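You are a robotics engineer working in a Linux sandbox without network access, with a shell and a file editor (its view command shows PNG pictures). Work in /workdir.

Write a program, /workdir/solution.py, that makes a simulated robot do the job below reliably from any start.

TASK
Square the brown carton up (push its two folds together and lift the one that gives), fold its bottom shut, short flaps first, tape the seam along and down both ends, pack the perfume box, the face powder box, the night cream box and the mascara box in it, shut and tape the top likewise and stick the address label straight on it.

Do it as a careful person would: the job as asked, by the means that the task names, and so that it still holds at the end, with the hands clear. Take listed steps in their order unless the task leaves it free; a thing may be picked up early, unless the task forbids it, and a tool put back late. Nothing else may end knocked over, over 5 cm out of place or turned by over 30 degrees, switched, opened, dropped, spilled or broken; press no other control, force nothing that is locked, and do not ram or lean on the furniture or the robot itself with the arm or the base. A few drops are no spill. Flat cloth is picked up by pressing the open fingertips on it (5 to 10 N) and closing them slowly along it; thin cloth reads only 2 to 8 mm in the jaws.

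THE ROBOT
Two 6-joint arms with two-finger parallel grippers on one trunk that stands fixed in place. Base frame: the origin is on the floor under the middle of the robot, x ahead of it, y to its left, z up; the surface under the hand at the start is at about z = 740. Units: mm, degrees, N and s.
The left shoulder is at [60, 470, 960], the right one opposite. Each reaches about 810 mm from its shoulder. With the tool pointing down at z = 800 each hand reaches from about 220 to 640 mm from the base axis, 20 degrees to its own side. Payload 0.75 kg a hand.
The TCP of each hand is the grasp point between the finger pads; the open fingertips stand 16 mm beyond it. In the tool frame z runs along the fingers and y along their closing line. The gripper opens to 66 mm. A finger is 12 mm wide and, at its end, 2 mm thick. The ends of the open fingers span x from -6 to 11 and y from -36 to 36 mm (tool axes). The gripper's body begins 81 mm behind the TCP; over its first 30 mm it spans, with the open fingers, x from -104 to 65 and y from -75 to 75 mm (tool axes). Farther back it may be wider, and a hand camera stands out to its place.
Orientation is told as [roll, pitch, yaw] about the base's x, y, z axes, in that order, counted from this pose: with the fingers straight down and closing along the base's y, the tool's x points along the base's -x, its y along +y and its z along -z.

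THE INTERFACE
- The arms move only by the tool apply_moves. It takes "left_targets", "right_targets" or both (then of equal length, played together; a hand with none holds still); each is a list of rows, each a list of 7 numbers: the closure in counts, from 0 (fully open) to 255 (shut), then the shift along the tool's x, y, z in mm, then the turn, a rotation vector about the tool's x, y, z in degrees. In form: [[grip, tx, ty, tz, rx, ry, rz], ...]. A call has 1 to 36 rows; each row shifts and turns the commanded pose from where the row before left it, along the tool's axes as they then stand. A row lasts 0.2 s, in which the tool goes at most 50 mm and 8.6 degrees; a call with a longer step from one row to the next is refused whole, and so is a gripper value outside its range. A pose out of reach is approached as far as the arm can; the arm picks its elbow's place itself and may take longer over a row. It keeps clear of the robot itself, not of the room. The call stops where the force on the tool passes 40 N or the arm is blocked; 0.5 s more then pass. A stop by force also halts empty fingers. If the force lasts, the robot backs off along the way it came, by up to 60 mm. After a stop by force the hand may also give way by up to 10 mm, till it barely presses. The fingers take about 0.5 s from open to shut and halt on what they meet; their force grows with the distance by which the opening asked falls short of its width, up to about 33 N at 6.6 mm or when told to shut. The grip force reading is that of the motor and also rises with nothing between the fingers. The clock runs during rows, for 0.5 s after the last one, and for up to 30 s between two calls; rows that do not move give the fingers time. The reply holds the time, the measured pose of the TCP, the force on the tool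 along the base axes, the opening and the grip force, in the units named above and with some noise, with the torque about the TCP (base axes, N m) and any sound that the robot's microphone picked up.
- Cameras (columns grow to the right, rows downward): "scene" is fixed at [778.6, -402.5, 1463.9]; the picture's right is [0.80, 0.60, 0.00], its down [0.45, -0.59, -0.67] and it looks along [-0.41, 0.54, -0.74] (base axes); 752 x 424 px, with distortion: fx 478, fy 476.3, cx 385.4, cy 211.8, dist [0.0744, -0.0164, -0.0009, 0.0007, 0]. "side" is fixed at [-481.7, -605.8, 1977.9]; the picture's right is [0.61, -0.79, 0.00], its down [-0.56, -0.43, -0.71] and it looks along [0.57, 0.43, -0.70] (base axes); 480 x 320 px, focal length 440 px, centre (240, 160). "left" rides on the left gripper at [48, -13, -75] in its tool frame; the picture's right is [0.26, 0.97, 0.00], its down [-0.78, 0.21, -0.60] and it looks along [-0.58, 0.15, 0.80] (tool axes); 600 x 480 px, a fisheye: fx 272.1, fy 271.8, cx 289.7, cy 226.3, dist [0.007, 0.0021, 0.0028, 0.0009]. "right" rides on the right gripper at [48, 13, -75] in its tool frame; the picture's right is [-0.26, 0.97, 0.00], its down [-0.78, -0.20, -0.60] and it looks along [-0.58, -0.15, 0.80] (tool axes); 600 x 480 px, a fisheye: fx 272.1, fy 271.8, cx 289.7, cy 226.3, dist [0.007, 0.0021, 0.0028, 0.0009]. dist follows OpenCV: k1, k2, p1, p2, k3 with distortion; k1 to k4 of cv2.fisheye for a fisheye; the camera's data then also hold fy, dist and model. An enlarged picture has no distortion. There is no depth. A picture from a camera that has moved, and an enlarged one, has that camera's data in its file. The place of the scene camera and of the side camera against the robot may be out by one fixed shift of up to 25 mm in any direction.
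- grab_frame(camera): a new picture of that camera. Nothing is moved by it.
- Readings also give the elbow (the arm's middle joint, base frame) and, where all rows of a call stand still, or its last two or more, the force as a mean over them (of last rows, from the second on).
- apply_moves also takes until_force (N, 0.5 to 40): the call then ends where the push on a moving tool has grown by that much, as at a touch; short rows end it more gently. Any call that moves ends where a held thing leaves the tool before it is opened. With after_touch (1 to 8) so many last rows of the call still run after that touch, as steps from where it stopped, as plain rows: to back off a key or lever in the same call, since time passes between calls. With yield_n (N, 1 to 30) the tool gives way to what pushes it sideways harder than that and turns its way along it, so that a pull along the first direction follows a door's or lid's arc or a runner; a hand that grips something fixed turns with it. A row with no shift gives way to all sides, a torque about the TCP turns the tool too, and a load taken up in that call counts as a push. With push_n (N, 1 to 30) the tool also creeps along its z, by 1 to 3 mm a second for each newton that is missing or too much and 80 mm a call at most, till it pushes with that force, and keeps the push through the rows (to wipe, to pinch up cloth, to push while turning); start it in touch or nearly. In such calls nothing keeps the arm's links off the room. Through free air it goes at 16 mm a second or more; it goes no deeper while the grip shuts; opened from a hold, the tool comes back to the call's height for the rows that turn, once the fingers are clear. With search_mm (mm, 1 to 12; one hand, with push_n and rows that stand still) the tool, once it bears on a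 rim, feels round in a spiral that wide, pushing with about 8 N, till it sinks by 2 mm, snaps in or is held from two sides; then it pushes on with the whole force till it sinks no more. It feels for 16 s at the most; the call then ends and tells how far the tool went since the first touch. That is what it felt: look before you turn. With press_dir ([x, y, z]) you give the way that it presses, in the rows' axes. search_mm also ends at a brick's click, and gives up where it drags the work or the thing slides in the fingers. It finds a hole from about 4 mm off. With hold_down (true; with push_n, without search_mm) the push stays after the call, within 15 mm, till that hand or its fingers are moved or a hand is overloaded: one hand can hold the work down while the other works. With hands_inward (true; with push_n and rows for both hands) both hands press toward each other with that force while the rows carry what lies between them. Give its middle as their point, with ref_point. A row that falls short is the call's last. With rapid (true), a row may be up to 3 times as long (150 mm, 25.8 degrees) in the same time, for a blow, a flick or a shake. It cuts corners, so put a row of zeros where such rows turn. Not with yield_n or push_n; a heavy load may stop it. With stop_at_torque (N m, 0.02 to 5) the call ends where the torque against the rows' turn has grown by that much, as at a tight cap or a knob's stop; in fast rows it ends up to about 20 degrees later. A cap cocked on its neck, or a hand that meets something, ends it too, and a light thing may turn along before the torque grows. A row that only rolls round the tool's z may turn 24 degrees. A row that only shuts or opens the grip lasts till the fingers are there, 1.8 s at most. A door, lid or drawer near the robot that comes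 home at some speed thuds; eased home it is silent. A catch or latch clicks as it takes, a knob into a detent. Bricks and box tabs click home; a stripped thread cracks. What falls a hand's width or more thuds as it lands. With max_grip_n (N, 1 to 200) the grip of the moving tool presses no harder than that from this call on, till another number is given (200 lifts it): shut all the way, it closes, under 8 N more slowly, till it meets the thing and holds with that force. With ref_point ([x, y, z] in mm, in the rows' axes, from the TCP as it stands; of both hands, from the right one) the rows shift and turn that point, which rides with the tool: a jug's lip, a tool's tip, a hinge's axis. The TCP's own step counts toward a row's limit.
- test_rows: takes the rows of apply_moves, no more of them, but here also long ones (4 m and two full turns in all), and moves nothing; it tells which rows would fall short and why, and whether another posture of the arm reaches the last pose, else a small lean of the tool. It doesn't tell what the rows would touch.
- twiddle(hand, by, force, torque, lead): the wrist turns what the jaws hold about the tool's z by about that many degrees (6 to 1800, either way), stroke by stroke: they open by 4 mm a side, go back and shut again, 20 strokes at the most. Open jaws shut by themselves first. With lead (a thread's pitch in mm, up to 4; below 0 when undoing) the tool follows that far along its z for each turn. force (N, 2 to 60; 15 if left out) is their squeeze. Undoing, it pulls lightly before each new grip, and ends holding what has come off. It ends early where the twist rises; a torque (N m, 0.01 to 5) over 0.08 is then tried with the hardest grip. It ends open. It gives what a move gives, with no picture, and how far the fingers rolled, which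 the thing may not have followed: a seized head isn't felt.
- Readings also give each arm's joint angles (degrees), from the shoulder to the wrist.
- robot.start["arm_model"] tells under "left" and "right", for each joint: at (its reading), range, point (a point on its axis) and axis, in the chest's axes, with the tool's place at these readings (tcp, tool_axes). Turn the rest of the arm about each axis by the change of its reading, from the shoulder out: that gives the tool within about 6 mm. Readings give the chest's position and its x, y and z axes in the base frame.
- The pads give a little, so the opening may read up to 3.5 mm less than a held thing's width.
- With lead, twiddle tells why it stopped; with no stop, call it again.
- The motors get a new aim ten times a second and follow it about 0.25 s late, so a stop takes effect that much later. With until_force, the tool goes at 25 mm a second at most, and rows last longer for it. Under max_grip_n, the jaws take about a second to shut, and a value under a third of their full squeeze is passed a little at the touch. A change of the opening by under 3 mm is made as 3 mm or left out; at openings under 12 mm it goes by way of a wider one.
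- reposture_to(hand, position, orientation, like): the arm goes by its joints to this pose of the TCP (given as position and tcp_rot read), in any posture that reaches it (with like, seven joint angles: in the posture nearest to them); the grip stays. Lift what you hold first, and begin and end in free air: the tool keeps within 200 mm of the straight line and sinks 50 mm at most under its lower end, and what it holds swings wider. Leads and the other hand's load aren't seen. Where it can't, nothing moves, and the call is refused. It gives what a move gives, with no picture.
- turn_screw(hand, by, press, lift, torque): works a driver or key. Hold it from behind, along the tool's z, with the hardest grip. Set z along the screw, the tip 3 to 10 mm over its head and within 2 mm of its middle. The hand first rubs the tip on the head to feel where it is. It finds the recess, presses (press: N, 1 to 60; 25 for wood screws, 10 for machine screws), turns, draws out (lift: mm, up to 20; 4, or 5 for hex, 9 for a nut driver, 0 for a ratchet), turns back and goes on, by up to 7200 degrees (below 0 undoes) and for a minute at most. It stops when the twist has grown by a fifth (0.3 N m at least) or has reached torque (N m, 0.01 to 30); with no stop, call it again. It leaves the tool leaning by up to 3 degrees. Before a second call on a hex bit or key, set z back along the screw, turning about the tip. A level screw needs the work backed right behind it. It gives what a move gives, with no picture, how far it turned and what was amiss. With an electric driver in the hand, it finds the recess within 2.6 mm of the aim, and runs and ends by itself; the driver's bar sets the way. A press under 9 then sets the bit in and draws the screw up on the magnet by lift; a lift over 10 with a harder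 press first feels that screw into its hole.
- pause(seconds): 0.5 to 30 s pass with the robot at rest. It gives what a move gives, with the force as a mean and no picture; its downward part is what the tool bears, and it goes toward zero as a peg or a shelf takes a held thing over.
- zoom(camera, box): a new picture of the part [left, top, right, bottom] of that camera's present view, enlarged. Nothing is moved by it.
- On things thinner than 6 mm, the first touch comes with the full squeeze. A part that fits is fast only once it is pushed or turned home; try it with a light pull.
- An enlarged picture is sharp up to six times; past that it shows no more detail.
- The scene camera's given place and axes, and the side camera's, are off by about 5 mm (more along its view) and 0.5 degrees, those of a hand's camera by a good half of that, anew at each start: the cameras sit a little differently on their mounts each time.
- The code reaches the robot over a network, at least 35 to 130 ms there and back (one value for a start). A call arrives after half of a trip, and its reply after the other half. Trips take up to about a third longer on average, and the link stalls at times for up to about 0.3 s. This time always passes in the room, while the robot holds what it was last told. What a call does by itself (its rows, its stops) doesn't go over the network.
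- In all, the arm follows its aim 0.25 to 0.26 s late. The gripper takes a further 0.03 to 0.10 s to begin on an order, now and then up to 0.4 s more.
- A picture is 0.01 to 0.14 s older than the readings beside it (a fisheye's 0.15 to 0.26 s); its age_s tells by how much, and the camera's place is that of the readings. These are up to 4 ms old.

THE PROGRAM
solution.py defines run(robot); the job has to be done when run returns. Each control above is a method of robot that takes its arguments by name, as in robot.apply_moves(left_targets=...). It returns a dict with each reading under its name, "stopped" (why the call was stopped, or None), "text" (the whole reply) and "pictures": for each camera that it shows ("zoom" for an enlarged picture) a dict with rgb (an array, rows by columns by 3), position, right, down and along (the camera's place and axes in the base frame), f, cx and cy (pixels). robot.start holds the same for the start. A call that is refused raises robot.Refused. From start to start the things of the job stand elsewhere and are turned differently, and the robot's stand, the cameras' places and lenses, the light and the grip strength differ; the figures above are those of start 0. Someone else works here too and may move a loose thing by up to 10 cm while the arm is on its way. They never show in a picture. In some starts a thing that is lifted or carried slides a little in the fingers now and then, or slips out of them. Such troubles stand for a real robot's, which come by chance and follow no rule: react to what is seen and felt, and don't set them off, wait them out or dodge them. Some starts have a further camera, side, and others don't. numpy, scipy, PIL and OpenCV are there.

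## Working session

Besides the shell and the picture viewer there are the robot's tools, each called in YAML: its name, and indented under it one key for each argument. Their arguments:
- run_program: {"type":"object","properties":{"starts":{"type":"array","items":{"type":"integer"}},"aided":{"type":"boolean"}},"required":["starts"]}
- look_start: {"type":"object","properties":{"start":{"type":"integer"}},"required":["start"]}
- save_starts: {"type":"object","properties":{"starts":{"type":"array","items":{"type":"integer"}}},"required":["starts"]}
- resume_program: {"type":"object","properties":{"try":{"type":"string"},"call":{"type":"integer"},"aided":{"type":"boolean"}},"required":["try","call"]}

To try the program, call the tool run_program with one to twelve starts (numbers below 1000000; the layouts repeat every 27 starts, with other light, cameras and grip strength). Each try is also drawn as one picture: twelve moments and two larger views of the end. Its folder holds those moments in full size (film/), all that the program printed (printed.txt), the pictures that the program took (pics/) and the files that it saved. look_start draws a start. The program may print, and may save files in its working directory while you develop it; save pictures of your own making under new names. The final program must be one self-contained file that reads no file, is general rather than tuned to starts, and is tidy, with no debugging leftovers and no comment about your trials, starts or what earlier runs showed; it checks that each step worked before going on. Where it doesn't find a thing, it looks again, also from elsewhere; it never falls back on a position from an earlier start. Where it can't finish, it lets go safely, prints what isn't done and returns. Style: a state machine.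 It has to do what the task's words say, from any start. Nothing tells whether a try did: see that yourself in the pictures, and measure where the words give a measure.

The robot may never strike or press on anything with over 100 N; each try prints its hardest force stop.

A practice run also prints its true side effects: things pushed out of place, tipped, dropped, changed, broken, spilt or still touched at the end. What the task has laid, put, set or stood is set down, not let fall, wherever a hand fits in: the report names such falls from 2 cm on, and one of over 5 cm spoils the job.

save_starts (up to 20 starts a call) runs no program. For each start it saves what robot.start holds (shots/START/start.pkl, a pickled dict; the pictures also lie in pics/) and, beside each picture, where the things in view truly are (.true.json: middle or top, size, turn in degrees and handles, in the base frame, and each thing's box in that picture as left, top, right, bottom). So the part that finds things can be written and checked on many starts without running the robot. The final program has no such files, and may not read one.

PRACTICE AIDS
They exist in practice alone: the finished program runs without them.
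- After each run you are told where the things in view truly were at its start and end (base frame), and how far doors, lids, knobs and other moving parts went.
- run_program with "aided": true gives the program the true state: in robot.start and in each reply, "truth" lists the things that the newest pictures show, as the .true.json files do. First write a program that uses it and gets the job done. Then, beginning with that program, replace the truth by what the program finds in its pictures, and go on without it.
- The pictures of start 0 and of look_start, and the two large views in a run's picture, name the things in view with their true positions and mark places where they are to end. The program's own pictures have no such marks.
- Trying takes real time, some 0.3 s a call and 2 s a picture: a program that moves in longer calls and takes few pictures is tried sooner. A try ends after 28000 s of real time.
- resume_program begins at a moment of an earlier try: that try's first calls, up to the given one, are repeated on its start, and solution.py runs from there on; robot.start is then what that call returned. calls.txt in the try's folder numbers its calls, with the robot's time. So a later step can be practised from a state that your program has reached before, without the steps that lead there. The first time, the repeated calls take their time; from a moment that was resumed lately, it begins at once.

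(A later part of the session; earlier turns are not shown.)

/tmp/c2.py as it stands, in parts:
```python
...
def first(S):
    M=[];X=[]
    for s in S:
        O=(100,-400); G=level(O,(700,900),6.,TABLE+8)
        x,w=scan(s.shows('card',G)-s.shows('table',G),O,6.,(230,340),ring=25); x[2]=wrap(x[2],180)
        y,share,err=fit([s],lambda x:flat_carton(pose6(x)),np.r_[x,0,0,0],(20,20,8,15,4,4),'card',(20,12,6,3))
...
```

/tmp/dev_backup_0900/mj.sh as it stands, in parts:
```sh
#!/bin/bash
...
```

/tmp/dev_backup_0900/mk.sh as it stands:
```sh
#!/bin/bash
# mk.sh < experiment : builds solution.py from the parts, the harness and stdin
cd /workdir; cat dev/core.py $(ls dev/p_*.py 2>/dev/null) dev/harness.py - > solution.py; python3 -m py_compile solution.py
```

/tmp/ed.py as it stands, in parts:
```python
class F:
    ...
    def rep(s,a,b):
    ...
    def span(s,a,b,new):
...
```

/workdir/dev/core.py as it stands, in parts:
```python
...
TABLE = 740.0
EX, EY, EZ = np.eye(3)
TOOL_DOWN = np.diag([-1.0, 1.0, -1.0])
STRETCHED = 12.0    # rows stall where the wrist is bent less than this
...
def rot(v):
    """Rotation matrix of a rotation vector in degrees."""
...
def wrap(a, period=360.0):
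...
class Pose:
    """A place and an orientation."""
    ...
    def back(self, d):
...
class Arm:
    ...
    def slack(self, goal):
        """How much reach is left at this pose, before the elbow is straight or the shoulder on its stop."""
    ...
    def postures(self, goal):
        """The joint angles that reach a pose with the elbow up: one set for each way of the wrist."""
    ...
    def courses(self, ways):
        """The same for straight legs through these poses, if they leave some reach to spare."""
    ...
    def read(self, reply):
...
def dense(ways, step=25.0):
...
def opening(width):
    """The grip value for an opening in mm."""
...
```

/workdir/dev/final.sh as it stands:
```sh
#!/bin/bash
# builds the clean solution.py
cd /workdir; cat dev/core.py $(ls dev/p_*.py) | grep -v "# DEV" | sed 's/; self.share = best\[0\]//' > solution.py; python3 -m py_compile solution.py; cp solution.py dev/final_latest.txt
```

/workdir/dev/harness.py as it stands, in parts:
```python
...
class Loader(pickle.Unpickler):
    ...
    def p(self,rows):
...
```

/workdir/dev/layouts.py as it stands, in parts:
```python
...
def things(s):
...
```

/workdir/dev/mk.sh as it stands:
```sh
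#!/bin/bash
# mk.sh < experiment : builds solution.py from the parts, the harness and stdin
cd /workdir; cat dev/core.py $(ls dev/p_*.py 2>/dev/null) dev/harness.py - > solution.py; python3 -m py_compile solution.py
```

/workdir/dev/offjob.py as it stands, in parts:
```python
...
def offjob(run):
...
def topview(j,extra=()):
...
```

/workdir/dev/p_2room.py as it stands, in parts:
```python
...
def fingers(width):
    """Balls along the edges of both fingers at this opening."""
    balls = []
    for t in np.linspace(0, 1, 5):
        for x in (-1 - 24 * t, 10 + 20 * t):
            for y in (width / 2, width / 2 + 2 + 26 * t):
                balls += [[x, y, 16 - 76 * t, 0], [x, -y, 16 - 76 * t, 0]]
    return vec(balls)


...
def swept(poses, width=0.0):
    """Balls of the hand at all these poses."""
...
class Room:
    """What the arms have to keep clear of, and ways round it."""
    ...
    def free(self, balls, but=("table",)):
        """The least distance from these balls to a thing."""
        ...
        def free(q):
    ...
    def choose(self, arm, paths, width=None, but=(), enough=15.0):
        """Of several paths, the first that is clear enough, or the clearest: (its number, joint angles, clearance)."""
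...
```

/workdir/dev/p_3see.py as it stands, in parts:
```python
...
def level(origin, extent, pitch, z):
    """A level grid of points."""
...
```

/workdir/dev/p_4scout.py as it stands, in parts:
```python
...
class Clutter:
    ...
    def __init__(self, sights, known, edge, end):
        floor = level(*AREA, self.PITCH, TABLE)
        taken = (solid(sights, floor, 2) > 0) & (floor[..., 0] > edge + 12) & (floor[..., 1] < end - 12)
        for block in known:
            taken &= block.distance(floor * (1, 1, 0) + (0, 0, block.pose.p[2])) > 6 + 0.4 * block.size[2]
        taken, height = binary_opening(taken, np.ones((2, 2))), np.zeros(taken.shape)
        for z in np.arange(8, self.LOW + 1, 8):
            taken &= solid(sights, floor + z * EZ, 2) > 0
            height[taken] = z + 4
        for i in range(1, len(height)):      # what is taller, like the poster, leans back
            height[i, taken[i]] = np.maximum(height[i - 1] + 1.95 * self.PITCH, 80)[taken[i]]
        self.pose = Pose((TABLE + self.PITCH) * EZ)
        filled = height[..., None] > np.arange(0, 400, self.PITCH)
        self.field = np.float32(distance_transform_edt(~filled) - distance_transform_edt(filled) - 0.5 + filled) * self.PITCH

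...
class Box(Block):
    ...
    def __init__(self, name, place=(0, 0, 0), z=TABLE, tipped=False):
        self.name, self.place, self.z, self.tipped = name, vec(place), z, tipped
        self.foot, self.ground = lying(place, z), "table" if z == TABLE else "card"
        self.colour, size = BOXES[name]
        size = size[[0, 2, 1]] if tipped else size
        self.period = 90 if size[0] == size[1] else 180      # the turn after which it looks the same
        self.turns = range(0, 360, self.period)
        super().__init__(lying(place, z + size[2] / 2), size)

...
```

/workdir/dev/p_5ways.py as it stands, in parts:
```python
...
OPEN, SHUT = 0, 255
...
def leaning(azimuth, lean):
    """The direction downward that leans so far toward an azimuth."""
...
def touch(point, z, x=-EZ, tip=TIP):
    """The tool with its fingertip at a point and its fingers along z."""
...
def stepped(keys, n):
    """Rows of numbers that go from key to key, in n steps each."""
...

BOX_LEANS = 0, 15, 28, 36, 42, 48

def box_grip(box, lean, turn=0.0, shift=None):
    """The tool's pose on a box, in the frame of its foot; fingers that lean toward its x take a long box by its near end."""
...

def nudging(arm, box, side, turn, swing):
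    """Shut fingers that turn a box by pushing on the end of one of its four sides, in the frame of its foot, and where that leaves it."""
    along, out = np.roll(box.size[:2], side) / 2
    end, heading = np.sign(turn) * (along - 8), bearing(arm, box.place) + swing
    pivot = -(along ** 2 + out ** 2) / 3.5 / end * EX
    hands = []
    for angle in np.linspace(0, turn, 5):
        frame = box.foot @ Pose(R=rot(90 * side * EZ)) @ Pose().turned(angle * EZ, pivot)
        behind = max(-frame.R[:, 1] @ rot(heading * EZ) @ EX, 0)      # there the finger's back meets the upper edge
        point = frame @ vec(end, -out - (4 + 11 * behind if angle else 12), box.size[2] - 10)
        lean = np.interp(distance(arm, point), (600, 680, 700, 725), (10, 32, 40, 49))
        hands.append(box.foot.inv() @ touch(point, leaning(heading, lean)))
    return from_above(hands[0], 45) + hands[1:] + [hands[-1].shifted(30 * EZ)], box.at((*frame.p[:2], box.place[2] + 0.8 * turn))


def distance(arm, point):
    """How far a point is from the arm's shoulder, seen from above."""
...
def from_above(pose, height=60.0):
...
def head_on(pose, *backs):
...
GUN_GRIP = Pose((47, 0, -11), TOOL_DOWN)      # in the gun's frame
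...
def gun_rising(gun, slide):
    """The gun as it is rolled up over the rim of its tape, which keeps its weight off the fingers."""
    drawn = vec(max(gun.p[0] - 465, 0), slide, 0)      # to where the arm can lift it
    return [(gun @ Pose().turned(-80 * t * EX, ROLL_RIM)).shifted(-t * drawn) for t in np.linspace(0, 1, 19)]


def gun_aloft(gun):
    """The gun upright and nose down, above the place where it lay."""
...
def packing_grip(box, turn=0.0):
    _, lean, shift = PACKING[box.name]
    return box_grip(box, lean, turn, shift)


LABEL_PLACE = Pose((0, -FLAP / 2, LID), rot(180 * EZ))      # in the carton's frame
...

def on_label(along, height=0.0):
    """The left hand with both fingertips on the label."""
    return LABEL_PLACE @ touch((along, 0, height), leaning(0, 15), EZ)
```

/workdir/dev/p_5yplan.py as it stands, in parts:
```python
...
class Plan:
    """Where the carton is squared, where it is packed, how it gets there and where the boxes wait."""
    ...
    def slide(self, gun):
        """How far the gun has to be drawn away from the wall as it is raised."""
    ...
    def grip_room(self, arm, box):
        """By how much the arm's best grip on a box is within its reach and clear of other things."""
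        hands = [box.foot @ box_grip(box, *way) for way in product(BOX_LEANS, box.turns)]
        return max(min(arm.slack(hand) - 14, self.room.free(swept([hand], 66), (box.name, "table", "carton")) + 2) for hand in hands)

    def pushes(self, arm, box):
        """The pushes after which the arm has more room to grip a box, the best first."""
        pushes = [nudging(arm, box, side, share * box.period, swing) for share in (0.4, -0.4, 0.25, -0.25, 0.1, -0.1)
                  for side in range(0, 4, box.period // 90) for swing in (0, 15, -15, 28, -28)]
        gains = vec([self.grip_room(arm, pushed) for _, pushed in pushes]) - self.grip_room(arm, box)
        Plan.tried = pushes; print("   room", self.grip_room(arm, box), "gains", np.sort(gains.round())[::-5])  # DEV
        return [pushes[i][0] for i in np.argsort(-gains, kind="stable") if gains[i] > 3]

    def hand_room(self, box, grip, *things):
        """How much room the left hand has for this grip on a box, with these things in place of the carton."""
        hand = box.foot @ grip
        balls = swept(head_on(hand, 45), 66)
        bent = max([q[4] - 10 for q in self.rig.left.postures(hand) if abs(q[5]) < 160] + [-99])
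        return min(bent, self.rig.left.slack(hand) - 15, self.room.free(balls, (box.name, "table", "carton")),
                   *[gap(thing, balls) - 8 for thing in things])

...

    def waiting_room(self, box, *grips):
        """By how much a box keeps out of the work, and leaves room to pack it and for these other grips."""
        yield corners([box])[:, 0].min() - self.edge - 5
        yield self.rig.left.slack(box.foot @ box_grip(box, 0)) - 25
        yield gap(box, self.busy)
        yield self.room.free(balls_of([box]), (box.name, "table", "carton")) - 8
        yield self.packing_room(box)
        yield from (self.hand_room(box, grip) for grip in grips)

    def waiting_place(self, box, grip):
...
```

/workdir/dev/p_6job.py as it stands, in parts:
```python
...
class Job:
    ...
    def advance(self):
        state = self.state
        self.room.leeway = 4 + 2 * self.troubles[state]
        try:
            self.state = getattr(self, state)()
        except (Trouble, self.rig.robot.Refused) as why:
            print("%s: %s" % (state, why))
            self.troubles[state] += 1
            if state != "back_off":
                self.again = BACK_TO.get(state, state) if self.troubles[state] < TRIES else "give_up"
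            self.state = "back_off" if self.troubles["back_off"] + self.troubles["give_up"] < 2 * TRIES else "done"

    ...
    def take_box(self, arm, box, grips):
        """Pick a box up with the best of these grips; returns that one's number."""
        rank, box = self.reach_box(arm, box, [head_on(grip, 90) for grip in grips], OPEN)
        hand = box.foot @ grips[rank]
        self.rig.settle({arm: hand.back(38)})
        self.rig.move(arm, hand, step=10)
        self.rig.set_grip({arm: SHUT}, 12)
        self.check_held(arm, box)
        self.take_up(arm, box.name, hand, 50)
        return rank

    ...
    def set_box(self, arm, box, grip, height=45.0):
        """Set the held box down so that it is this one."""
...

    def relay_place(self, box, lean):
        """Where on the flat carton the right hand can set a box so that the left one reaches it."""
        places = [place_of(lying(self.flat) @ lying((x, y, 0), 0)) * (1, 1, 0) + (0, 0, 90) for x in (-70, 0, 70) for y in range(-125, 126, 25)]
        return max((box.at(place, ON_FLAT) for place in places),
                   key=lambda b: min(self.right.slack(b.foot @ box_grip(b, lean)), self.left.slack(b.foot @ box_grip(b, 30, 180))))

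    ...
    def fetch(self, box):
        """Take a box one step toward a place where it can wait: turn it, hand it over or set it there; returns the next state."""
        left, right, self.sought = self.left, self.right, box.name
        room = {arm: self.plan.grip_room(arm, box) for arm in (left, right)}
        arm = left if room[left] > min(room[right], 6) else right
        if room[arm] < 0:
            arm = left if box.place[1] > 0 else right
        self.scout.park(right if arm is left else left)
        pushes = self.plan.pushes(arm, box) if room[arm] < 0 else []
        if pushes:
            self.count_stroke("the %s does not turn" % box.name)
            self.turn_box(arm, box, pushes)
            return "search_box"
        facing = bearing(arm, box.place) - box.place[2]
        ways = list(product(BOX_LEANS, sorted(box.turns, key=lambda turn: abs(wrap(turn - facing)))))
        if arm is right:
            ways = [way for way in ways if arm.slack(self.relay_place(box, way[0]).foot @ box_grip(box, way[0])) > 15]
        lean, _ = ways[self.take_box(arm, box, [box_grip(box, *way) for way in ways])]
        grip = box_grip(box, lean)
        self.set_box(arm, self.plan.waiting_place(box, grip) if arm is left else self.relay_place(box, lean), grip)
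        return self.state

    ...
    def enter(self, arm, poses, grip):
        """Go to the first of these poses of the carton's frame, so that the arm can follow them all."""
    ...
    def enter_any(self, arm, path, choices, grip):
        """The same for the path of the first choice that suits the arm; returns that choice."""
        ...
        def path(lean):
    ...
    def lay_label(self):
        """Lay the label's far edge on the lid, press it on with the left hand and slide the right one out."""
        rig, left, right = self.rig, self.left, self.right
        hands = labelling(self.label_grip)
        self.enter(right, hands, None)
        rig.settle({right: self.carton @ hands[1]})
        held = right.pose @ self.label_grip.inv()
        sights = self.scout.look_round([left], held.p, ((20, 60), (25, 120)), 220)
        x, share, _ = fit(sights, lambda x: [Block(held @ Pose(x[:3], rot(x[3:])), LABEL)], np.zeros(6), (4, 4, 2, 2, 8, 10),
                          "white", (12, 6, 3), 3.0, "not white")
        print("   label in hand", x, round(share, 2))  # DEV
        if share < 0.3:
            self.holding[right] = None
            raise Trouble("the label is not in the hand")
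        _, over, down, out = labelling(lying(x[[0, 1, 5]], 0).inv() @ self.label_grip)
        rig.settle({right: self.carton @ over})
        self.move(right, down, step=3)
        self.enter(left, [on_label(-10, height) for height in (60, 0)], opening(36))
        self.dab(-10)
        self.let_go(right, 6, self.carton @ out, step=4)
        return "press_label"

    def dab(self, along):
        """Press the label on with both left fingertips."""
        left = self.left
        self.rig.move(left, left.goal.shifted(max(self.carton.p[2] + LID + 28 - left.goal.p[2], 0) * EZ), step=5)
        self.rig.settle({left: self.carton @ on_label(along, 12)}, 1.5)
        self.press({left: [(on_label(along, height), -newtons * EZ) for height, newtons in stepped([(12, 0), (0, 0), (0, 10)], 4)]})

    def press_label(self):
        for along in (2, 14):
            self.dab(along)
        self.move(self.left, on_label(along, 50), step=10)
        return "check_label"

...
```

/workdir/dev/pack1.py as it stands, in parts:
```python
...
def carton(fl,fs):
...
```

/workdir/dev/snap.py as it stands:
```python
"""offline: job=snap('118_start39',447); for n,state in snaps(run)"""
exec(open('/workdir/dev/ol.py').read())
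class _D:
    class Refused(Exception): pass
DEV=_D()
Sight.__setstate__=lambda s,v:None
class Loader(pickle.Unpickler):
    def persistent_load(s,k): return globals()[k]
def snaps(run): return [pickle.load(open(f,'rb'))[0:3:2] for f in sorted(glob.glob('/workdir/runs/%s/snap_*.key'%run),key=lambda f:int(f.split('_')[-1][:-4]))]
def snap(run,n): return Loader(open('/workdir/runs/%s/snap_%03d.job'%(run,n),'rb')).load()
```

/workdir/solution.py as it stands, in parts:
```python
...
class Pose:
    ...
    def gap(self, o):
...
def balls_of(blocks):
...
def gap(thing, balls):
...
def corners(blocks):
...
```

View /workdir/v/a.png

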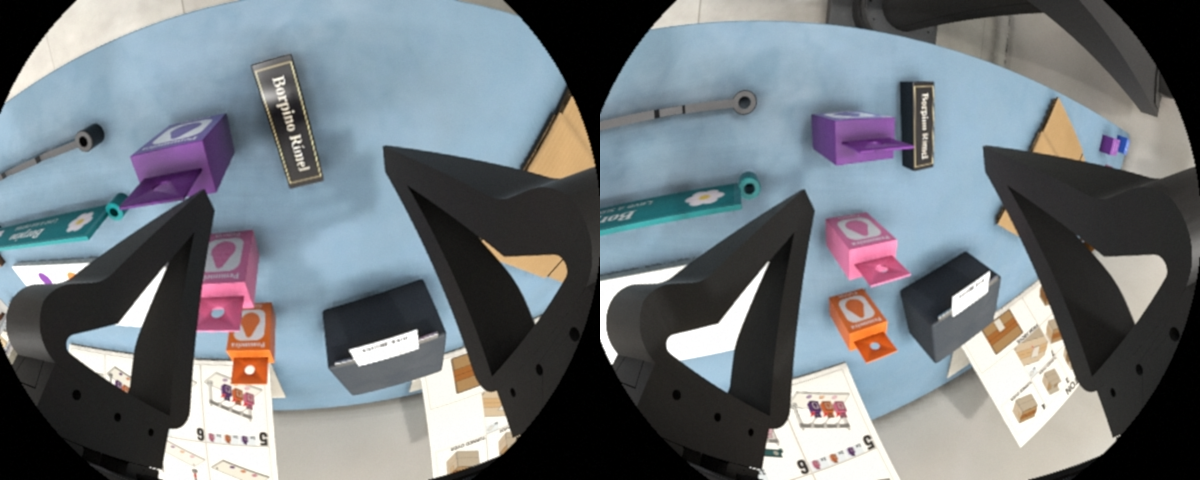

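```bash
cd /workdir; cat > /tmp/a.py <<'E'
exec(open('/workdir/dev/snap.py').read())
print([s for s in snaps('125_start132') if 130<s[0]<170 or s[0]>455])
j=snap('125_start132',460)
print(j.left.limits.T, j.left.offset)
hands=[g@GUN_GRIP for g in gun_rising(j.gun,j.plan.slide(j.gun))+[gun_aloft(j.gun)]]
print(j.plan.slide(j.gun))
for h in from_above(hands[0],110)+hands[3::3]+dense(hands[-2:])[1::3]: print(h.p.round(),round(j.left.slack(h)),[q.round() for q in j.left.postures(h)][:1])
print([s for s in snaps('125_start134') if s[0]>1100])
j=snap('125_start134',1130)
for lean in (15,25,35,45):
  for az in (0,60,90,120):
    h=j.carton@LABEL_PLACE@touch((-10,0,0),leaning(az,lean),EZ); print(lean,az,round(j.left.slack(h)),[q.round() for q in j.left.postures(h)][:1])
E
python3 /tmp/a.py; grep -H "^   enter" runs/12[145]*/printed.txt | awk '$NF<3' | sed 's/.printed.txt: *enter//; s/runs.//' | awk '{print $1,$2,$NF}' | tr '\n' ';'
```

```text
[(145, 'clear'), (147, 'back_off'), (150, 'search_box'), (161, 'clear'), (168, 'back_off'), (460, 'take_gun'), (461, 'back_off'), (463, 'take_gun'), (464, 'back_off'), (466, 'take_gun'), (467, 'back_off'), (469, 'take_gun'), (470, 'back_off')]
121_start94 right -4;121_start94 right -4;121_start94 right -4;121_start94 right -4;124_start100 right -2;124_start121 left 2;124_start121 left 0;124_start97 right 0;124_start97 left -3;125_start132 right -5;125_start132 right -4;125_start132 right -4;Traceback (most recent call last):
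  File "/tmp/a.py", line 3, in <module>
    j=snap('125_start132',460)
  File "<string>", line 10, in snap
  File "<string>", line 8, in persistent_load
KeyError: 'SceneView'
```

```bash
cd /workdir; sed -i 's/^DEV=_D()/DEV=_D()\nclass SceneView: pass/' dev/snap.py; python3 /tmp/a.py
```

```text
[(145, 'clear'), (147, 'back_off'), (150, 'search_box'), (161, 'clear'), (168, 'back_off'), (460, 'take_gun'), (461, 'back_off'), (463, 'take_gun'), (464, 'back_off'), (466, 'take_gun'), (467, 'back_off'), (469, 'take_gun'), (470, 'back_off')]
[[-175. -104.    2. -175. -105. -175.]
 [ 175.   70.  178.  175.  126.  175.]] [-0.3 -0.1 -0.2  3.  -1.9 -0.1]
100
[526. 419. 868.] 125 [array([  6.,  29.,  86.,   0.,  65., -15.])]
[526. 419. 758.] 119 [array([  6.,  40.,  90.,   0.,  50., -15.])]
[525. 408. 776.] 110 [array([  2.,  41.,  86.,  15.,  59., -27.])]
[526. 400. 793.] 95 [array([ -2.,  43.,  81.,  26.,  69., -35.])]
[528. 396. 806.] 75 [array([ -5.,  47.,  75.,  36.,  80., -39.])]
[530. 394. 817.] 51 [array([ -8.,  53.,  68.,  45.,  91., -41.])]
[534. 394. 823.] 24 [array([-10.,  60.,  60.,  54., 102., -41.])]
[538. 395. 825.] -6 [array([-11.,  69.,  52.,  63., 111., -39.])]
[530. 392. 842.] 8 [array([-11.,  65.,  57.,  63., 111., -32.])]
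[505. 384. 892.] 46 [array([-10.,  55.,  68.,  63., 113., -10.])]
[481. 376. 942.] 82 [array([-10.,  46.,  77.,  65., 114.,  14.])]
[457. 369. 993.] 114 [array([-10.,  37.,  84.,  67., 116.,  39.])]
[ 432.  361. 1043.] 140 [array([ -9.,  28.,  91.,  71., 117.,  65.])]
[ 408.  353. 1093.] 158 [array([ -9.,  19.,  96.,  75., 117.,  93.])]
[(1113, 'take_label'), (1130, 'lay_label'), (1148, 'back_off'), (1150, 'take_label'), (1151, 'lay_label'), (1168, 'back_off'), (1170, 'take_label'), (1171, 'lay_label'), (1186, 'back_off'), (1188, 'take_label'), (1189, 'lay_label'), (1206, 'back_off')]
15 0 17 [array([41., 57., 38., 14., 91., 66.])]
15 60 75 [array([ 42.,  41.,  69.,  14.,  61., 122.])]
15 90 93 [array([ 45.,  37.,  76.,   6.,  53., 157.])]
15 120 95 [array([  48.,   37.,   76.,   -5.,   52., -164.])]
25 0 4 [array([ 38.,  65.,  25.,  23., 101.,  66.])]
25 60 98 [array([ 39.,  38.,  77.,  26.,  53., 111.])]
25 90 128 [array([ 44.,  33.,  87.,  14.,  38., 149.])]
25 120 131 [array([  50.,   32.,   88.,  -11.,   36., -158.])]
35 0 -13 []
35 60 114 [array([36., 37., 84., 42., 48., 96.])]
35 90 156 [array([ 42.,  30.,  97.,  33.,  24., 131.])]
35 120 160 [array([  51.,   29.,   98.,  -26.,   21., -142.])]
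45 0 -29 []
45 60 125 [array([33., 37., 89., 59., 47., 79.])]
45 90 178 [array([ 41.,  29., 104.,  76.,  17.,  87.])]
45 120 183 [array([ 52.,  28., 105., -79.,  12., -89.])]
```

```bash
cd /workdir; cat > /tmp/a.py <<'E'
exec(open('/workdir/dev/snap.py').read())
j=snap('125_start132',161); box=j.boxes['mascara box']; arm=j.right
for way in product(BOX_LEANS,box.turns):
    h=box.foot@box_grip(box,*way)
    print(way,round(arm.slack(h)),[round(j.room.free(swept([h],w),(box.name,'table','carton'))) for w in (66,44,38)],[q.round() for q in arm.postures(h)],len(arm.courses(head_on(h,90))),round(arm.slack(j.relay_place(box,way[0]).foot@box_grip(box,way[0]))))
c=j.room.blocks['clutter']
for z in (30,60,80,95):
    d=c.distance(level((320,-450),(80,90),8.,TABLE+z)); print(z); print(d.round().astype(int))
E
python3 /tmp/a.py
```

```text
(0, 0) 241 [-4, 3, 3] [array([ 22.,  20., 129.,   0.,  31.,  15.])] 1 96
(0, 180) 242 [-4, 4, 5] [array([  23.,   19.,  130.,    0.,   30., -165.])] 1 96
(15, 0) 219 [-7, -5, -3] [array([ 26.,  14., 143., -29.,  10.,  47.]), array([  26.,   14.,  143.,  151.,  -10., -133.])] 0 125
(15, 180) 201 [-8, -4, -2] [array([  20.,   28.,  115.,    4.,   52., -171.])] 1 125
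(28, 0) 168 [-2, 2, 5] [array([  32.,   14.,  154., -141.,   18.,  164.]), array([ 32.,  14., 154.,  39., -18., -16.])] 0 137
(28, 180) 145 [-11, -11, -11] [array([  18.,   37.,  100.,    5.,   70., -172.]), array([  18.,   37.,  100., -175.,  -70.,    8.])] 0 137
(36, 0) 139 [-1, 1, 4] [array([ 36.,  18., 158.,  31., -33.,  -3.])] 1 127
(36, 180) 113 [-9, -9, -9] [array([  18.,   43.,   92.,    6.,   81., -173.]), array([  18.,   43.,   92., -174.,  -81.,    7.])] 0 127
(42, 0) 119 [-1, 2, 5] [array([ 39.,  23., 160.,  29., -45.,   2.])] 1 131
(42, 180) 92 [-9, -9, -9] [array([  17.,   47.,   87.,    6.,   88., -173.]), array([  17.,   47.,   87., -174.,  -88.,    7.])] 0 131
(48, 0) 99 [-1, 2, 5] [array([  42.,   29.,  162., -150.,   57., -173.]), array([ 42.,  29., 162.,  30., -57.,   7.])] 1 130
(48, 180) 71 [-10, -10, -10] [array([  17.,   51.,   81.,    7.,   95., -173.]), array([  17.,   51.,   81., -173.,  -95.,    7.])] 0 130
30
[[ 22  20  20  20  20  20  19  19  18  19  22  27]
 [ 15  12  12  12  12  12  12  12  13  16  22  27]
 [  9   5   4   4   4   4   4   4   6  12  17  23]
 [  6  -2  -4  -4  -4  -4  -4  -4   2   6  12  19]
 [  6  -2 -10 -12 -12 -12 -12  -8  -5   2  10  18]
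 [  6  -2  -6 -11 -12 -12 -12  -7   0   5  12  19]
 [  9   5  -2  -4  -4  -4  -4  -4   2   8  14  20]
 [ 15   9   5   4   4   4   4   4   6  11  17  24]
 [ 20  15  12  12  12  12  12  12  13  17  22  27]
 [ 26  22  20  20  20  20  20  20  21  24  27  32]]
60
[[ 23  21  20  20  20  20  20  20  21  24  29  34]
 [ 16  13  12  12  12  12  12  12  13  17  23  30]
 [ 10   6   4   4   4   4   4   4   6  12  19  27]
 [  7   1  -3  -4  -4  -4  -4  -4   2  10  18  25]
 [  6  -2  -6  -9 -10 -11 -12  -6   2  10  17  25]
 [  7   1  -4  -9 -10 -11  -9  -5   2  10  18  25]
 [ 10   5  -2  -4  -4  -4  -4  -1   4  11  19  27]
 [ 15   9   5   4   4   4   4   5   8  13  20  28]
 [ 20  15  12  12  12  12  12  13  14  18  24  31]
 [ 26  22  20  20  20  20  20  20  22  25  29  35]]
80
[[30 27 25 25 23 22 21 21 22 25 30 35]
 [25 21 19 19 16 14 14 14 15 19 24 31]
 [21 17 14 12 10  8  7  7  9 14 21 28]
 [17 14  9  5  4  4  4  4  6 12 19 27]
 [15  9  5 -2 -4  2 -2 -4  2 10 18 26]
 [14  6 -2 -4  2 -2 -4  2  6 12 19 27]
 [16  9  5  4  6  5  4  6  9 14 21 28]
 [20 15 12 12 10  8  7  9 14 19 24 31]
 [25 21 19 19 16 14 14 15 19 24 30 35]
 [30 27 25 25 23 22 21 22 25 30 35 41]]
95
[[38 33 30 29 29 29 28 28 28 31 35 40]
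 [32 27 23 21 21 21 20 20 21 24 29 34]
 [27 21 16 14 14 14 12 12 13 17 23 30]
 [24 17 11  8  7  7  5  4  6 12 19 27]
 [21 15  9  4  3  4 -2 -4  2 10 18 26]
 [20 14  8  4  4 -2  1  4  6 12 19 27]
 [21 16 11  8  7  5  6  9 13 17 23 30]
 [25 20 16 14 14 12 13 15 19 23 29 34]
 [30 26 23 21 21 20 21 22 25 29 34 40]
 [36 33 30 29 29 28 28 29 32 35 40 46]]
```

```bash
cd /workdir; python3 - <<'E'
import sys; sys.path.insert(0,'/workdir/dev'); from ed import F
f=F('p_2room.py')
f.rep('''"""Balls along the edges of both fingers at this opening."""''','''"""Balls along both fingers at this opening."""''')
f.rep("for x in (-1 - 24 * t, 10 + 20 * t):","for x in (-1 - 24 * t, 4, 10 + 20 * t):")
f=F('p_4scout.py')
f.rep('''        self.field = np.float32(distance_transform_edt(~filled) - distance_transform_edt(filled) - 0.5 + filled) * self.PITCH''',
'''        self.field = np.float32(distance_transform_edt(~filled) - distance_transform_edt(filled) - 0.5) * self.PITCH''')
f.rep('''        self.turns = range(0, 360, self.period)
''','''        self.turns, self.jaws = range(0, 360, self.period), min(size[1] + 20, 66)
''')
f=F('p_5ways.py')
f.span('BOX_LEANS = 0','def nudging','''def box_grip(box, lean, shift=None):
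    """The tool's pose on a box, in the frame of its foot; fingers that lean toward its x take a long box by its near end."""
    shift = -np.ptp(box.size[:2]) * min(lean / 60, 0.52) if shift is None else shift
    return Pose((shift, 0, box.size[2] / 2 + 4), rot(-lean * EY) @ TOOL_DOWN) @ Pose((-4, 0, -10))


def box_grips(box):
    """The grips on a box, the plainest first."""
    spare = np.ptp(box.size[:2])
    return [box_grip(box, lean) for lean in (0, 15, 28, 36, 42, 48)] + [box_grip(box, 0, end * spare) for end in (-0.5, 0.5) if spare]


def spun(grip, turn):
    return Pose(R=rot(turn * EZ)) @ grip


''')
f.rep('''max(gun.p[0] - 465, 0)''','''max((gun @ (250 * EY))[0] - 465, 0)''')
f.rep('''    return box_grip(box, lean, turn, shift)''','''    return spun(box_grip(box, lean, shift), turn)''')
f.rep('''def on_label(along, height=0.0):''','''def on_label(along, height, swing):''')
f.rep('''leaning(0, 15), EZ)''','''leaning(swing, 15), EZ)''')
f=F('p_5yplan.py')
f.rep('''        hands = [box.foot @ box_grip(box, *way) for way in product(BOX_LEANS, box.turns)]
        return max(min(arm.slack(hand) - 14, self.room.free(swept([hand], 66), (box.name, "table", "carton")) + 2) for hand in hands)
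''','''        def room(hand):
            least = min(arm.slack(hand) - 14, self.room.free(swept(head_on(hand, 25), box.jaws), (box.name, "table", "carton")) + 2)
            return least if any(abs(q[4]) > STRETCHED + 3 and abs(q[5]) < 168 for q in arm.postures(hand)) else min(least, -20)

        return max(room(box.foot @ spun(*way)) for way in product(box_grips(box), box.turns))
''')
f.rep("swept(head_on(hand, 45), 66)","swept(head_on(hand, 45), box.jaws)")
f=F('p_6job.py')
f.rep("for grip in grips], OPEN)","for grip in grips], opening(box.jaws))")
f.rep("def relay_place(self, box, lean):","def relay_place(self, box, grip):")
f.rep("min(self.right.slack(b.foot @ box_grip(b, lean)), self.left.slack(b.foot @ box_grip(b, 30, 180))))","min(self.right.slack(b.foot @ grip), self.left.slack(b.foot @ spun(box_grip(b, 30), 180))))")
f.span("        ways = list(product(BOX_LEANS","        return self.state",'''        ways = list(product(box_grips(box), sorted(box.turns, key=lambda turn: abs(wrap(turn - facing)))))
        if arm is right:
            ways = [(grip, turn) for grip, turn in ways if arm.slack(self.relay_place(box, grip).foot @ grip) > 15]
        grip, _ = ways[self.take_box(arm, box, [spun(*way) for way in ways])]
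        self.set_box(arm, self.plan.waiting_place(box, grip) if arm is left else self.relay_place(box, grip), grip)
''')
f.rep('''        self.enter(left, [on_label(-10, height) for height in (60, 0)], opening(36))''','''        self.swing = self.enter_any(left, lambda swing: [on_label(-10, height, swing) for height in (60, 0)], (0, 15, 30, 45), opening(36))''')
f.rep("on_label(along, 12)}","on_label(along, 12, self.swing)}")
f.rep("[(on_label(along, height), -newtons * EZ) for height, newtons in stepped([(12, 0), (0, 0), (0, 10)], 4)]})","[(on_label(along, up, self.swing), -newtons * EZ) for up, newtons in stepped([(12, 0), (0, 0), (0, 10)], 4)]})")
f.rep("on_label(along, 50)","on_label(along, 50, self.swing)")
E
grep -n "box_grip(\|BOX_LEANS" dev/p_*.py dev/stubs.py | cut -c1-140; sed -n 20,45p dev/p_5ways.py; cat dev/ed.py
(echo "END='done'"; cat dev/std.txt) | dev/mk.sh; T=500 dev/mj.sh 125_start132 125_start134; head -30 /tmp/mock/125_start132.txt | cut -c1-150
```

```text
dev/p_5ways.py:27:def box_grip(box, lean, shift=None):
dev/p_5ways.py:36:    return [box_grip(box, lean) for lean in (0, 15, 28, 36, 42, 48)] + [box_grip(box, 0, end * spare) for end in (-0.5, 0.
dev/p_5ways.py:292:    return spun(box_grip(box, lean, shift), turn)
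dev/p_5yplan.py:176:        yield self.rig.left.slack(box.foot @ box_grip(box, 0)) - 25
dev/p_6job.py:231:                   key=lambda b: min(self.right.slack(b.foot @ grip), self.left.slack(b.foot @ spun(box_grip(b, 30), 180))


def stepped(keys, n):
    """Rows of numbers that go from key to key, in n steps each."""
    return [vec(a) + (vec(b) - vec(a)) * (i + 1) / n for a, b in zip(keys, keys[1:]) for i in range(n)]


def box_grip(box, lean, shift=None):
    """The tool's pose on a box, in the frame of its foot; fingers that lean toward its x take a long box by its near end."""
    shift = -np.ptp(box.size[:2]) * min(lean / 60, 0.52) if shift is None else shift
    return Pose((shift, 0, box.size[2] / 2 + 4), rot(-lean * EY) @ TOOL_DOWN) @ Pose((-4, 0, -10))


def box_grips(box):
    """The grips on a box, the plainest first."""
    spare = np.ptp(box.size[:2])
    return [box_grip(box, lean) for lean in (0, 15, 28, 36, 42, 48)] + [box_grip(box, 0, end * spare) for end in (-0.5, 0.5) if spare]


def spun(grip, turn):
    return Pose(R=rot(turn * EZ)) @ grip


def nudging(arm, box, side, turn, swing):
    """Shut fingers that turn a box by pushing on the end of one of its four sides, in the frame of its foot, and where that leaves it."""
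    along, out = np.roll(box.size[:2], side) / 2
class F:
    def __init__(s,p): s.p='/workdir/dev/'+p; s.s=open(s.p).read()
    def rep(s,a,b):
        assert a in s.s,a
        s.s=s.s.replace(a,b); open(s.p,'w').write(s.s)
    def span(s,a,b,new):
        i=s.s.index(a); j=s.s.index(b,i+1) if b else len(s.s); s.s=s.s[:i]+new+s.s[j:]; open(s.p,'w').write(s.s)
-- 125_start132
clear tight (-2, 'clutter');== end at done (call 980, 1525 s) 0 to do
-- 125_start134
== end at done (call 967, 1507 s) 0 to do
tape gun [482.  435.9 -20.9] 0.77
label [ 533.5 -287.6  196.7] 0.6
perfume box [336.4 296.5  91.2] 0.95
night cream box [558.1 242.6  15.5] 0.97
face powder box [ 403.  -229.2   68.3] 0.87
mascara box [ 350.9 -350.7    7.9] 0.84
   best [385. 105.  24.] [58. 29. 11. 23. 12.] clutter
   best [510.  45. -10.] [143.  22. 128.  15.  15.] feeder
   best [400.  75.  18.] [18. 21. 50.] feeder
   drag way [510.  45. -10.] 10
== clear (call 0, 0 s)
   enter left 0 [24. 46. 56.  0. 78. 40.] [24. 53. 61.  0. 66. 40.] 66
   box night cream box [0. 0. 0.] 1
   best [325.  450.   -4.3] [ 21. 216.  28.  63.  22.  18.] perfume box
   enter left 0 [  4.   5. 137.   0.  38.  -0.] [  4.  14. 138.   0.  28.  -0.] 71
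== clear (call 21, 30 s)
   enter right 0 [ 35.  22. 100.  -0.  58. -33.] [ 35.  33. 103.  -0.  44. -33.] 38
   box face powder box [0. 0. 0.] 1
   enter right 0 [ 56.  38.  79.  -0.  63. -34.] [ 56.  43.  80.  -0.  57. -34.] 88
== clear (call 40, 53 s)
   enter left 4 [ 59.  43.  63.   9.  61. -35.] [ 60.  54.  58.   9.  55. -35.] 87
   box face powder box [0. 0. 0.] 1
   best [445.  315.   18.1] [134. 144.  18.  44.  22.  19.] perfume box
   enter left 0 [ 27.  22. 113. -18.  36.  59.] [ 27.  28. 114. -22.  29.  64.] 45
== clear (call 58, 80 s)
    tight (-2, 'clutter')
   enter right 6 [ 46. -13. 166.  84. -21. -52.] [ 35.  18. 158.  30. -32.  -3.] -2
   box mascara box [0. 0. 0.] 1
   enter right 0 [ 46.  34.  95.  49.  33. -82.] [ 46.  40.  95.  56.  29. -91.] 119
== clear (call 82, 118 s)
```

```bash
cd /workdir; cat > /tmp/a.py <<'E'
exec(open('/workdir/dev/offjob.py').read())
j=offjob('125_start132'); box=j.boxes['mascara box']; arm=j.right
del j.room.blocks['face powder box']
for i,way in enumerate(product(box_grips(box),box.turns)):
    h=box.foot@spun(*way)
    print(i,round(arm.slack(h)),[round(j.room.free(swept(head_on(h,25),w),(box.name,'table','carton'))) for w in (44,38)],[q.round() for q in arm.postures(h)],len(arm.courses(head_on(h,90))),h.back(90+arm.lengths[2]).p.round())
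P=j.plan.pushes(arm,box); print(len(P))
r,qs,room=j.room.choose(arm,[[box.foot@p for p in path] for path in P],0,(box.name,'table','carton')); print(r,qs[[0,-1]].round(),room,[b.place for p,b in Plan.tried if p is P[r]])
E
python3 /tmp/a.py | tail -20
```

```text
0 240 [-13, -10] [array([ 22.,  20., 128.,   0.,  32.,  14.])] 1 [ 355. -350. 1055.]
1 241 [-13, -10] [array([  22.,   20.,  130.,    0.,   31., -165.])] 1 [ 347. -351. 1055.]
2 220 [-13, -12] [array([ 26.,  15., 142., -28.,  10.,  45.]), array([  26.,   15.,  142.,  152.,  -10., -135.])] 0 [ 263. -363. 1046.]
3 199 [-7, -4] [array([  20.,   28.,  114.,    4.,   52., -171.])] 1 [ 439. -338. 1046.]
4 170 [-1, 4] [array([  31.,   15.,  153., -142.,   17.,  164.]), array([ 31.,  15., 153.,  38., -17., -16.])] 0 [ 187. -374. 1022.]
5 143 [-17, -17] [array([  18.,   38.,   99.,    5.,   71., -173.]), array([  18.,   38.,   99., -175.,  -71.,    7.])] 0 [ 515. -328. 1022.]
6 141 [-2, 4] [array([ 35.,  18., 158.,  30., -33.,  -3.])] 1 [ 148. -379. 1000.]
7 111 [-19, -19] [array([  18.,   43.,   91.,    6.,   81., -173.]), array([  18.,   43.,   91., -174.,  -81.,    7.])] 0 [ 554. -322. 1000.]
8 120 [-2, 2] [array([ 38.,  23., 160.,  28., -45.,   2.])] 1 [ 124. -382.  980.]
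9 89 [-15, -15] [array([  17.,   47.,   86.,    6.,   88., -173.]), array([  17.,   47.,   86., -174.,  -88.,    7.])] 0 [ 578. -319.  980.]
10 100 [-3, -3] [array([  41.,   29.,  162., -151.,   57., -173.]), array([ 41.,  29., 162.,  29., -57.,   7.])] 1 [ 102. -385.  959.]
11 68 [-18, -18] [array([  17.,   52.,   80.,    7.,   96., -173.]), array([  17.,   52.,   80., -173.,  -96.,    7.])] 0 [ 600. -316.  959.]
12 242 [-14, -12] [array([ 24.,  17., 134.,   0.,  28.,  16.])] 1 [ 325. -354. 1055.]
13 230 [-12, -7] [array([  21.,   23.,  123.,    0.,   34., -167.])] 1 [ 377. -347. 1055.]
14 225 [-7, -3] [array([ 21.,  24., 121.,   0.,  35.,  13.])] 1 [ 385. -346. 1055.]
15 240 [-13, -12] [array([  24.,   16.,  136.,    0.,   28., -164.])] 1 [ 317. -355. 1055.]
   room 0.6061930656433105 gains [54. 48. 36. 36. 32. 19. 17. 15. 13. 11.  6.  4.]
60
9 [[ 23.   3. 142. -11.  26.  37.]
 [ 35.  11. 134. -14.  28.  52.]] -1.255728840827942 [array([ 359.8, -333.9,  -49.7])]
```

```bash
cd /workdir; python3 - <<'E'
import sys; sys.path.insert(0,'/workdir/dev'); from ed import F
f=F('p_4scout.py')
f.rep("min(size[1] + 20, 66)","min(size[1] + 18, 66)")
f=F('p_5yplan.py')
f.rep('''                  for side in range(0, 4, box.period // 90) for swing in (0, 15, -15, 28, -28)]
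''','''                  for side in range(4) for swing in (0, 15, -15, 28, -28)]
        pushes = [(path, pushed) for path, pushed in pushes if pushed.foot.gap(box.foot)[0] < 55
                  and self.standing_room(pushed) > min(self.standing_room(box), 0) - 2]
''')
f.rep('''    def waiting_room(self, box, *grips):''','''    def standing_room(self, box):
        """By how much a box keeps off the table's edge and off other things."""
        return min(corners([box])[:, 0].min() - self.edge, self.room.free(balls_of([box]), (box.name, "table", "carton")))

    def waiting_room(self, box, *grips):''')
f.rep('''        yield corners([box])[:, 0].min() - self.edge - 5
''','')
f.rep('''        yield self.room.free(balls_of([box]), (box.name, "table", "carton")) - 8
''','''        yield self.standing_room(box) - 7
''')
f.rep('''(box.name, "table", "carton")) + 2)''','''(box.name, "table", "carton")) - 2)''')
E
sed -i 's/^for i,way in enumerate(\(.*\)):/for i,way in []:/' /tmp/a.py; python3 /tmp/a.py | tail -4; (echo "END='done'"; cat dev/std.txt) | dev/mk.sh; sed -i "s/^END='done'/END='drag'/" solution.py;  T=500 dev/mj.sh 125_start132 125_start133 121_start94 124_start100 124_start97 124_start121 125_start113 125_start129 121_start84 121_start86 121_start89 121_start90 121_start95 124_start98 124_start101 124_start103
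```

```text
   room -1.4129642844200134 gains [52. 47. 34. 31. 14. 11.  5.  4.  3.]
45
30 [[ 25.  13. 126.  -1.  30.   3.]
 [ 21.  15. 127.   0.  27.  -1.]] 5.755990982055664 [array([ 350.8, -355.7,   -6.5])]
-- 125_start132
clear tight (6, 'clutter');turn_box: mascara box [ 350.8 -355.7 -6.5]
clear tight (5, 'clutter');== end at drag (call 100, 150 s) 8 to do
-- 125_start133
turn_box: face powder box [544. -22.4 53.9]
== end at drag (call 84, 130 s) 8 to do
-- 121_start94
== end at drag (call 75, 105 s) 8 to do
-- 124_start100
clear tight (-7, 'clutter');clear: no room for the right hand
 File "/workdir/solution.py", line 2782, in run
 File "/workdir/solution.py", line 1708, in advance
 File "<string>", line 20, in _sb
AttributeError: 'Job' object has no attribute 'pushed'
-- 124_start97
clear tight (4, 'feeder');== end at drag (call 109, 144 s) 8 to do
-- 124_start121
== end at drag (call 74, 104 s) 8 to do
-- 125_start113
== end at drag (call 90, 132 s) 8 to do
-- 125_start129
== end at drag (call 89, 138 s) 8 to do
-- 121_start84
turn_box: mascara box [578.9 -70.7 172.9]
== end at drag (call 84, 125 s) 8 to do
-- 121_start86
== end at drag (call 90, 136 s) 8 to do
-- 121_start89
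== end at drag (call 105, 161 s) 8 to do
-- 121_start90
== end at drag (call 68, 98 s) 8 to do
-- 121_start95
== end at drag (call 91, 150 s) 8 to do
-- 124_start98
== end at drag (call 109, 154 s) 8 to do
-- 124_start101
== end at drag (call 90, 134 s) 8 to do
-- 124_start103
== end at drag (call 88, 126 s) 8 to do
```

```bash
cd /workdir; head -24 /tmp/mock/124_start100.txt | cut -c1-150; cat > /tmp/a.py <<'E'
exec(open('/workdir/dev/offjob.py').read())
j=offjob('124_start100'); arm=j.right
cv2.imwrite('v/a.png',topview(j))
for name in ('face powder box','mascara box'):
  box=j.boxes[name]; print(name,j.plan.grip_room(arm,box))
  if j.plan.grip_room(arm,box)<5:
    for i,way in enumerate(product(box_grips(box),box.turns)):
        h=box.foot@spun(*way)
        if arm.postures(h): print(i,round(arm.slack(h)),[round(j.room.free(swept(head_on(h,25),w),(box.name,'table','carton'))) for w in (box.jaws,)],Room.worst,[q.round() for q in arm.postures(h)][:1],len(arm.courses(head_on(h,90))))
E
python3 /tmp/a.py | tail -n +11
```

```text
tape gun [481.8 459.9   3.7] 0.75
label [ 594.9 -166.2  193.4] 0.57
perfume box [353.   78.1  90. ] 0.87
night cream box [392.5 361.4  10.2] 0.92
face powder box [ 436.  -187.3   17.3] 0.75
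mascara box [ 649.5 -284.2   53.7] 0.67
   best [395. 105.  24.] [20. 19. 17. 22. 21.] deck
   best [500.  60. -15.] [ 85.  16. 114.  12.  15.] deck
   best [450. 105.   6.] [20. 25. 50.] feeder
   drag way [490.   95.  -12.9] 9
== clear (call 0, 0 s)
   enter left 0 [ 54.  34.  79.  -0.  67. -37.] [ 54.  42.  82.  -0.  55. -37.] 100
   box perfume box [0. 0. 0.] 1
   best [385.  525.    9.6] [214.  39.  15.  17.  19.] gun
   enter left 0 [-10.  14. 123.   0.  43.  -0.] [-10.  21. 124.   0.  35.  -0.] 39
== clear (call 23, 35 s)
   enter right 0 [ 40.  20. 106.  -9.  41.  29.] [ 39.  34. 103. -11.  30.  31.] 71
   box face powder box [0. 0. 0.] 1
   enter right 0 [ 48.  52.  54.  11.  63. -46.] [ 48.  56.  55.  12.  58. -47.] 107
== clear (call 41, 58 s)
   enter left 4 [ 47.  45.  60.  11.  65. -47.] [ 48.  56.  56.  12.  58. -47.] 138
   box face powder box [0. 0. 0.] 1
   best [490.  345.  -16.2] [113.  17.  31.  22.  15.] night cream box
   enter left 0 [ 16.  24. 109.   0.  32.  -0.] [ 16.  30. 109.   0.  25.  -0.] 38
face powder box 71.7454289737269
mascara box -10.600662210728899
2 26 [-12] clutter [array([ 14.,  58.,  53.,  11.,  58., -45.])] 2
4 62 [-16] clutter [array([  9.,  51.,  72.,  30.,  41., -64.])] 2
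6 75 [-20] clutter [array([  7.,  49.,  78.,  47.,  35., -82.])] 2
8 79 [-26] clutter [array([  6.,  49.,  82.,  62.,  34., -97.])] 2
10 80 [-24] clutter [array([   4.,   50.,   85.,   76.,   35., -111.])] 2
12 -3 [-8] clutter [array([ 16.,  68.,  31.,   0.,  80., -38.])] 0
15 3 [6] clutter [array([ 16.,  65.,  37.,   0.,  77., 142.])] 0
```

View /workdir/v/a.png

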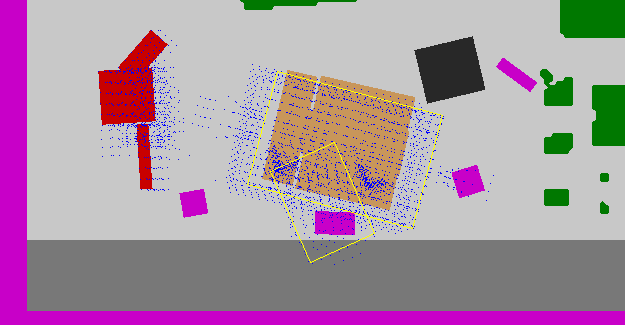

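```bash
cd /workdir; sed -i 's/self.room.leeway = 4 + 2 \* self.troubles\[state\]/self.room.leeway = 4 + 4 * self.troubles[state]/' dev/p_6job.py; grep -n "_sb" dev/stubs.py; sed -i 's/j\.note_box(j\.pushed)/j.note_box(j.__dict__.pop("pushed",j.boxes[j.sought]))/' dev/stubs.py; (echo "END='done'"; cat dev/std.txt) | dev/mk.sh; T=500 dev/mj.sh 124_start100 125_start132 125_start129 107_start22; dev/final.sh
```

```text
19:def _sb(s):
21:Job.search_box=_sb
-- 124_start100
clear tight (-7, 'clutter');clear: no room for the right hand
 File "/workdir/solution.py", line 2782, in run
 File "/workdir/solution.py", line 1708, in advance
 File "<string>", line 20, in _sb
AttributeError: 'Job' object has no attribute 'pushed'
-- 125_start132
clear tight (6, 'clutter');turn_box: mascara box [ 350.8 -355.7 -6.5]
clear tight (5, 'clutter');== end at done (call 993, 1546 s) 0 to do
-- 125_start129
== end at done (call 948, 1490 s) 0 to do
-- 107_start22
 File "/workdir/dev/mockjob.py", line 6, in <module>
IndexError: list index out of range
```

```bash
cd /workdir; sed -n 20p dev/stubs.py; sed -i '20s/^\( *\)/\1s.pushed=getattr(s,"pushed",s.boxes[s.sought]); /' dev/stubs.py; (echo "END='done'"; cat dev/std.txt) | dev/mk.sh; T=500 dev/mj.sh 124_start100 124_start103; dev/final.sh; grep -c DEV solution.py
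```

```text
    s.note_box(s.pushed); print('turn_box:',s.pushed.name,s.pushed.place); return 'clear'
-- 124_start100
clear tight (-7, 'clutter');clear: no room for the right hand
turn_box: mascara box [ 649.5 -284.2 53.7]
clear tight (-7, 'clutter');turn_box: mascara box [ 643.7 -266.1 -3.9]
== end at done (call 997, 1577 s) 0 to do
-- 124_start103
== end at done (call 965, 1522 s) 0 to do
0
```

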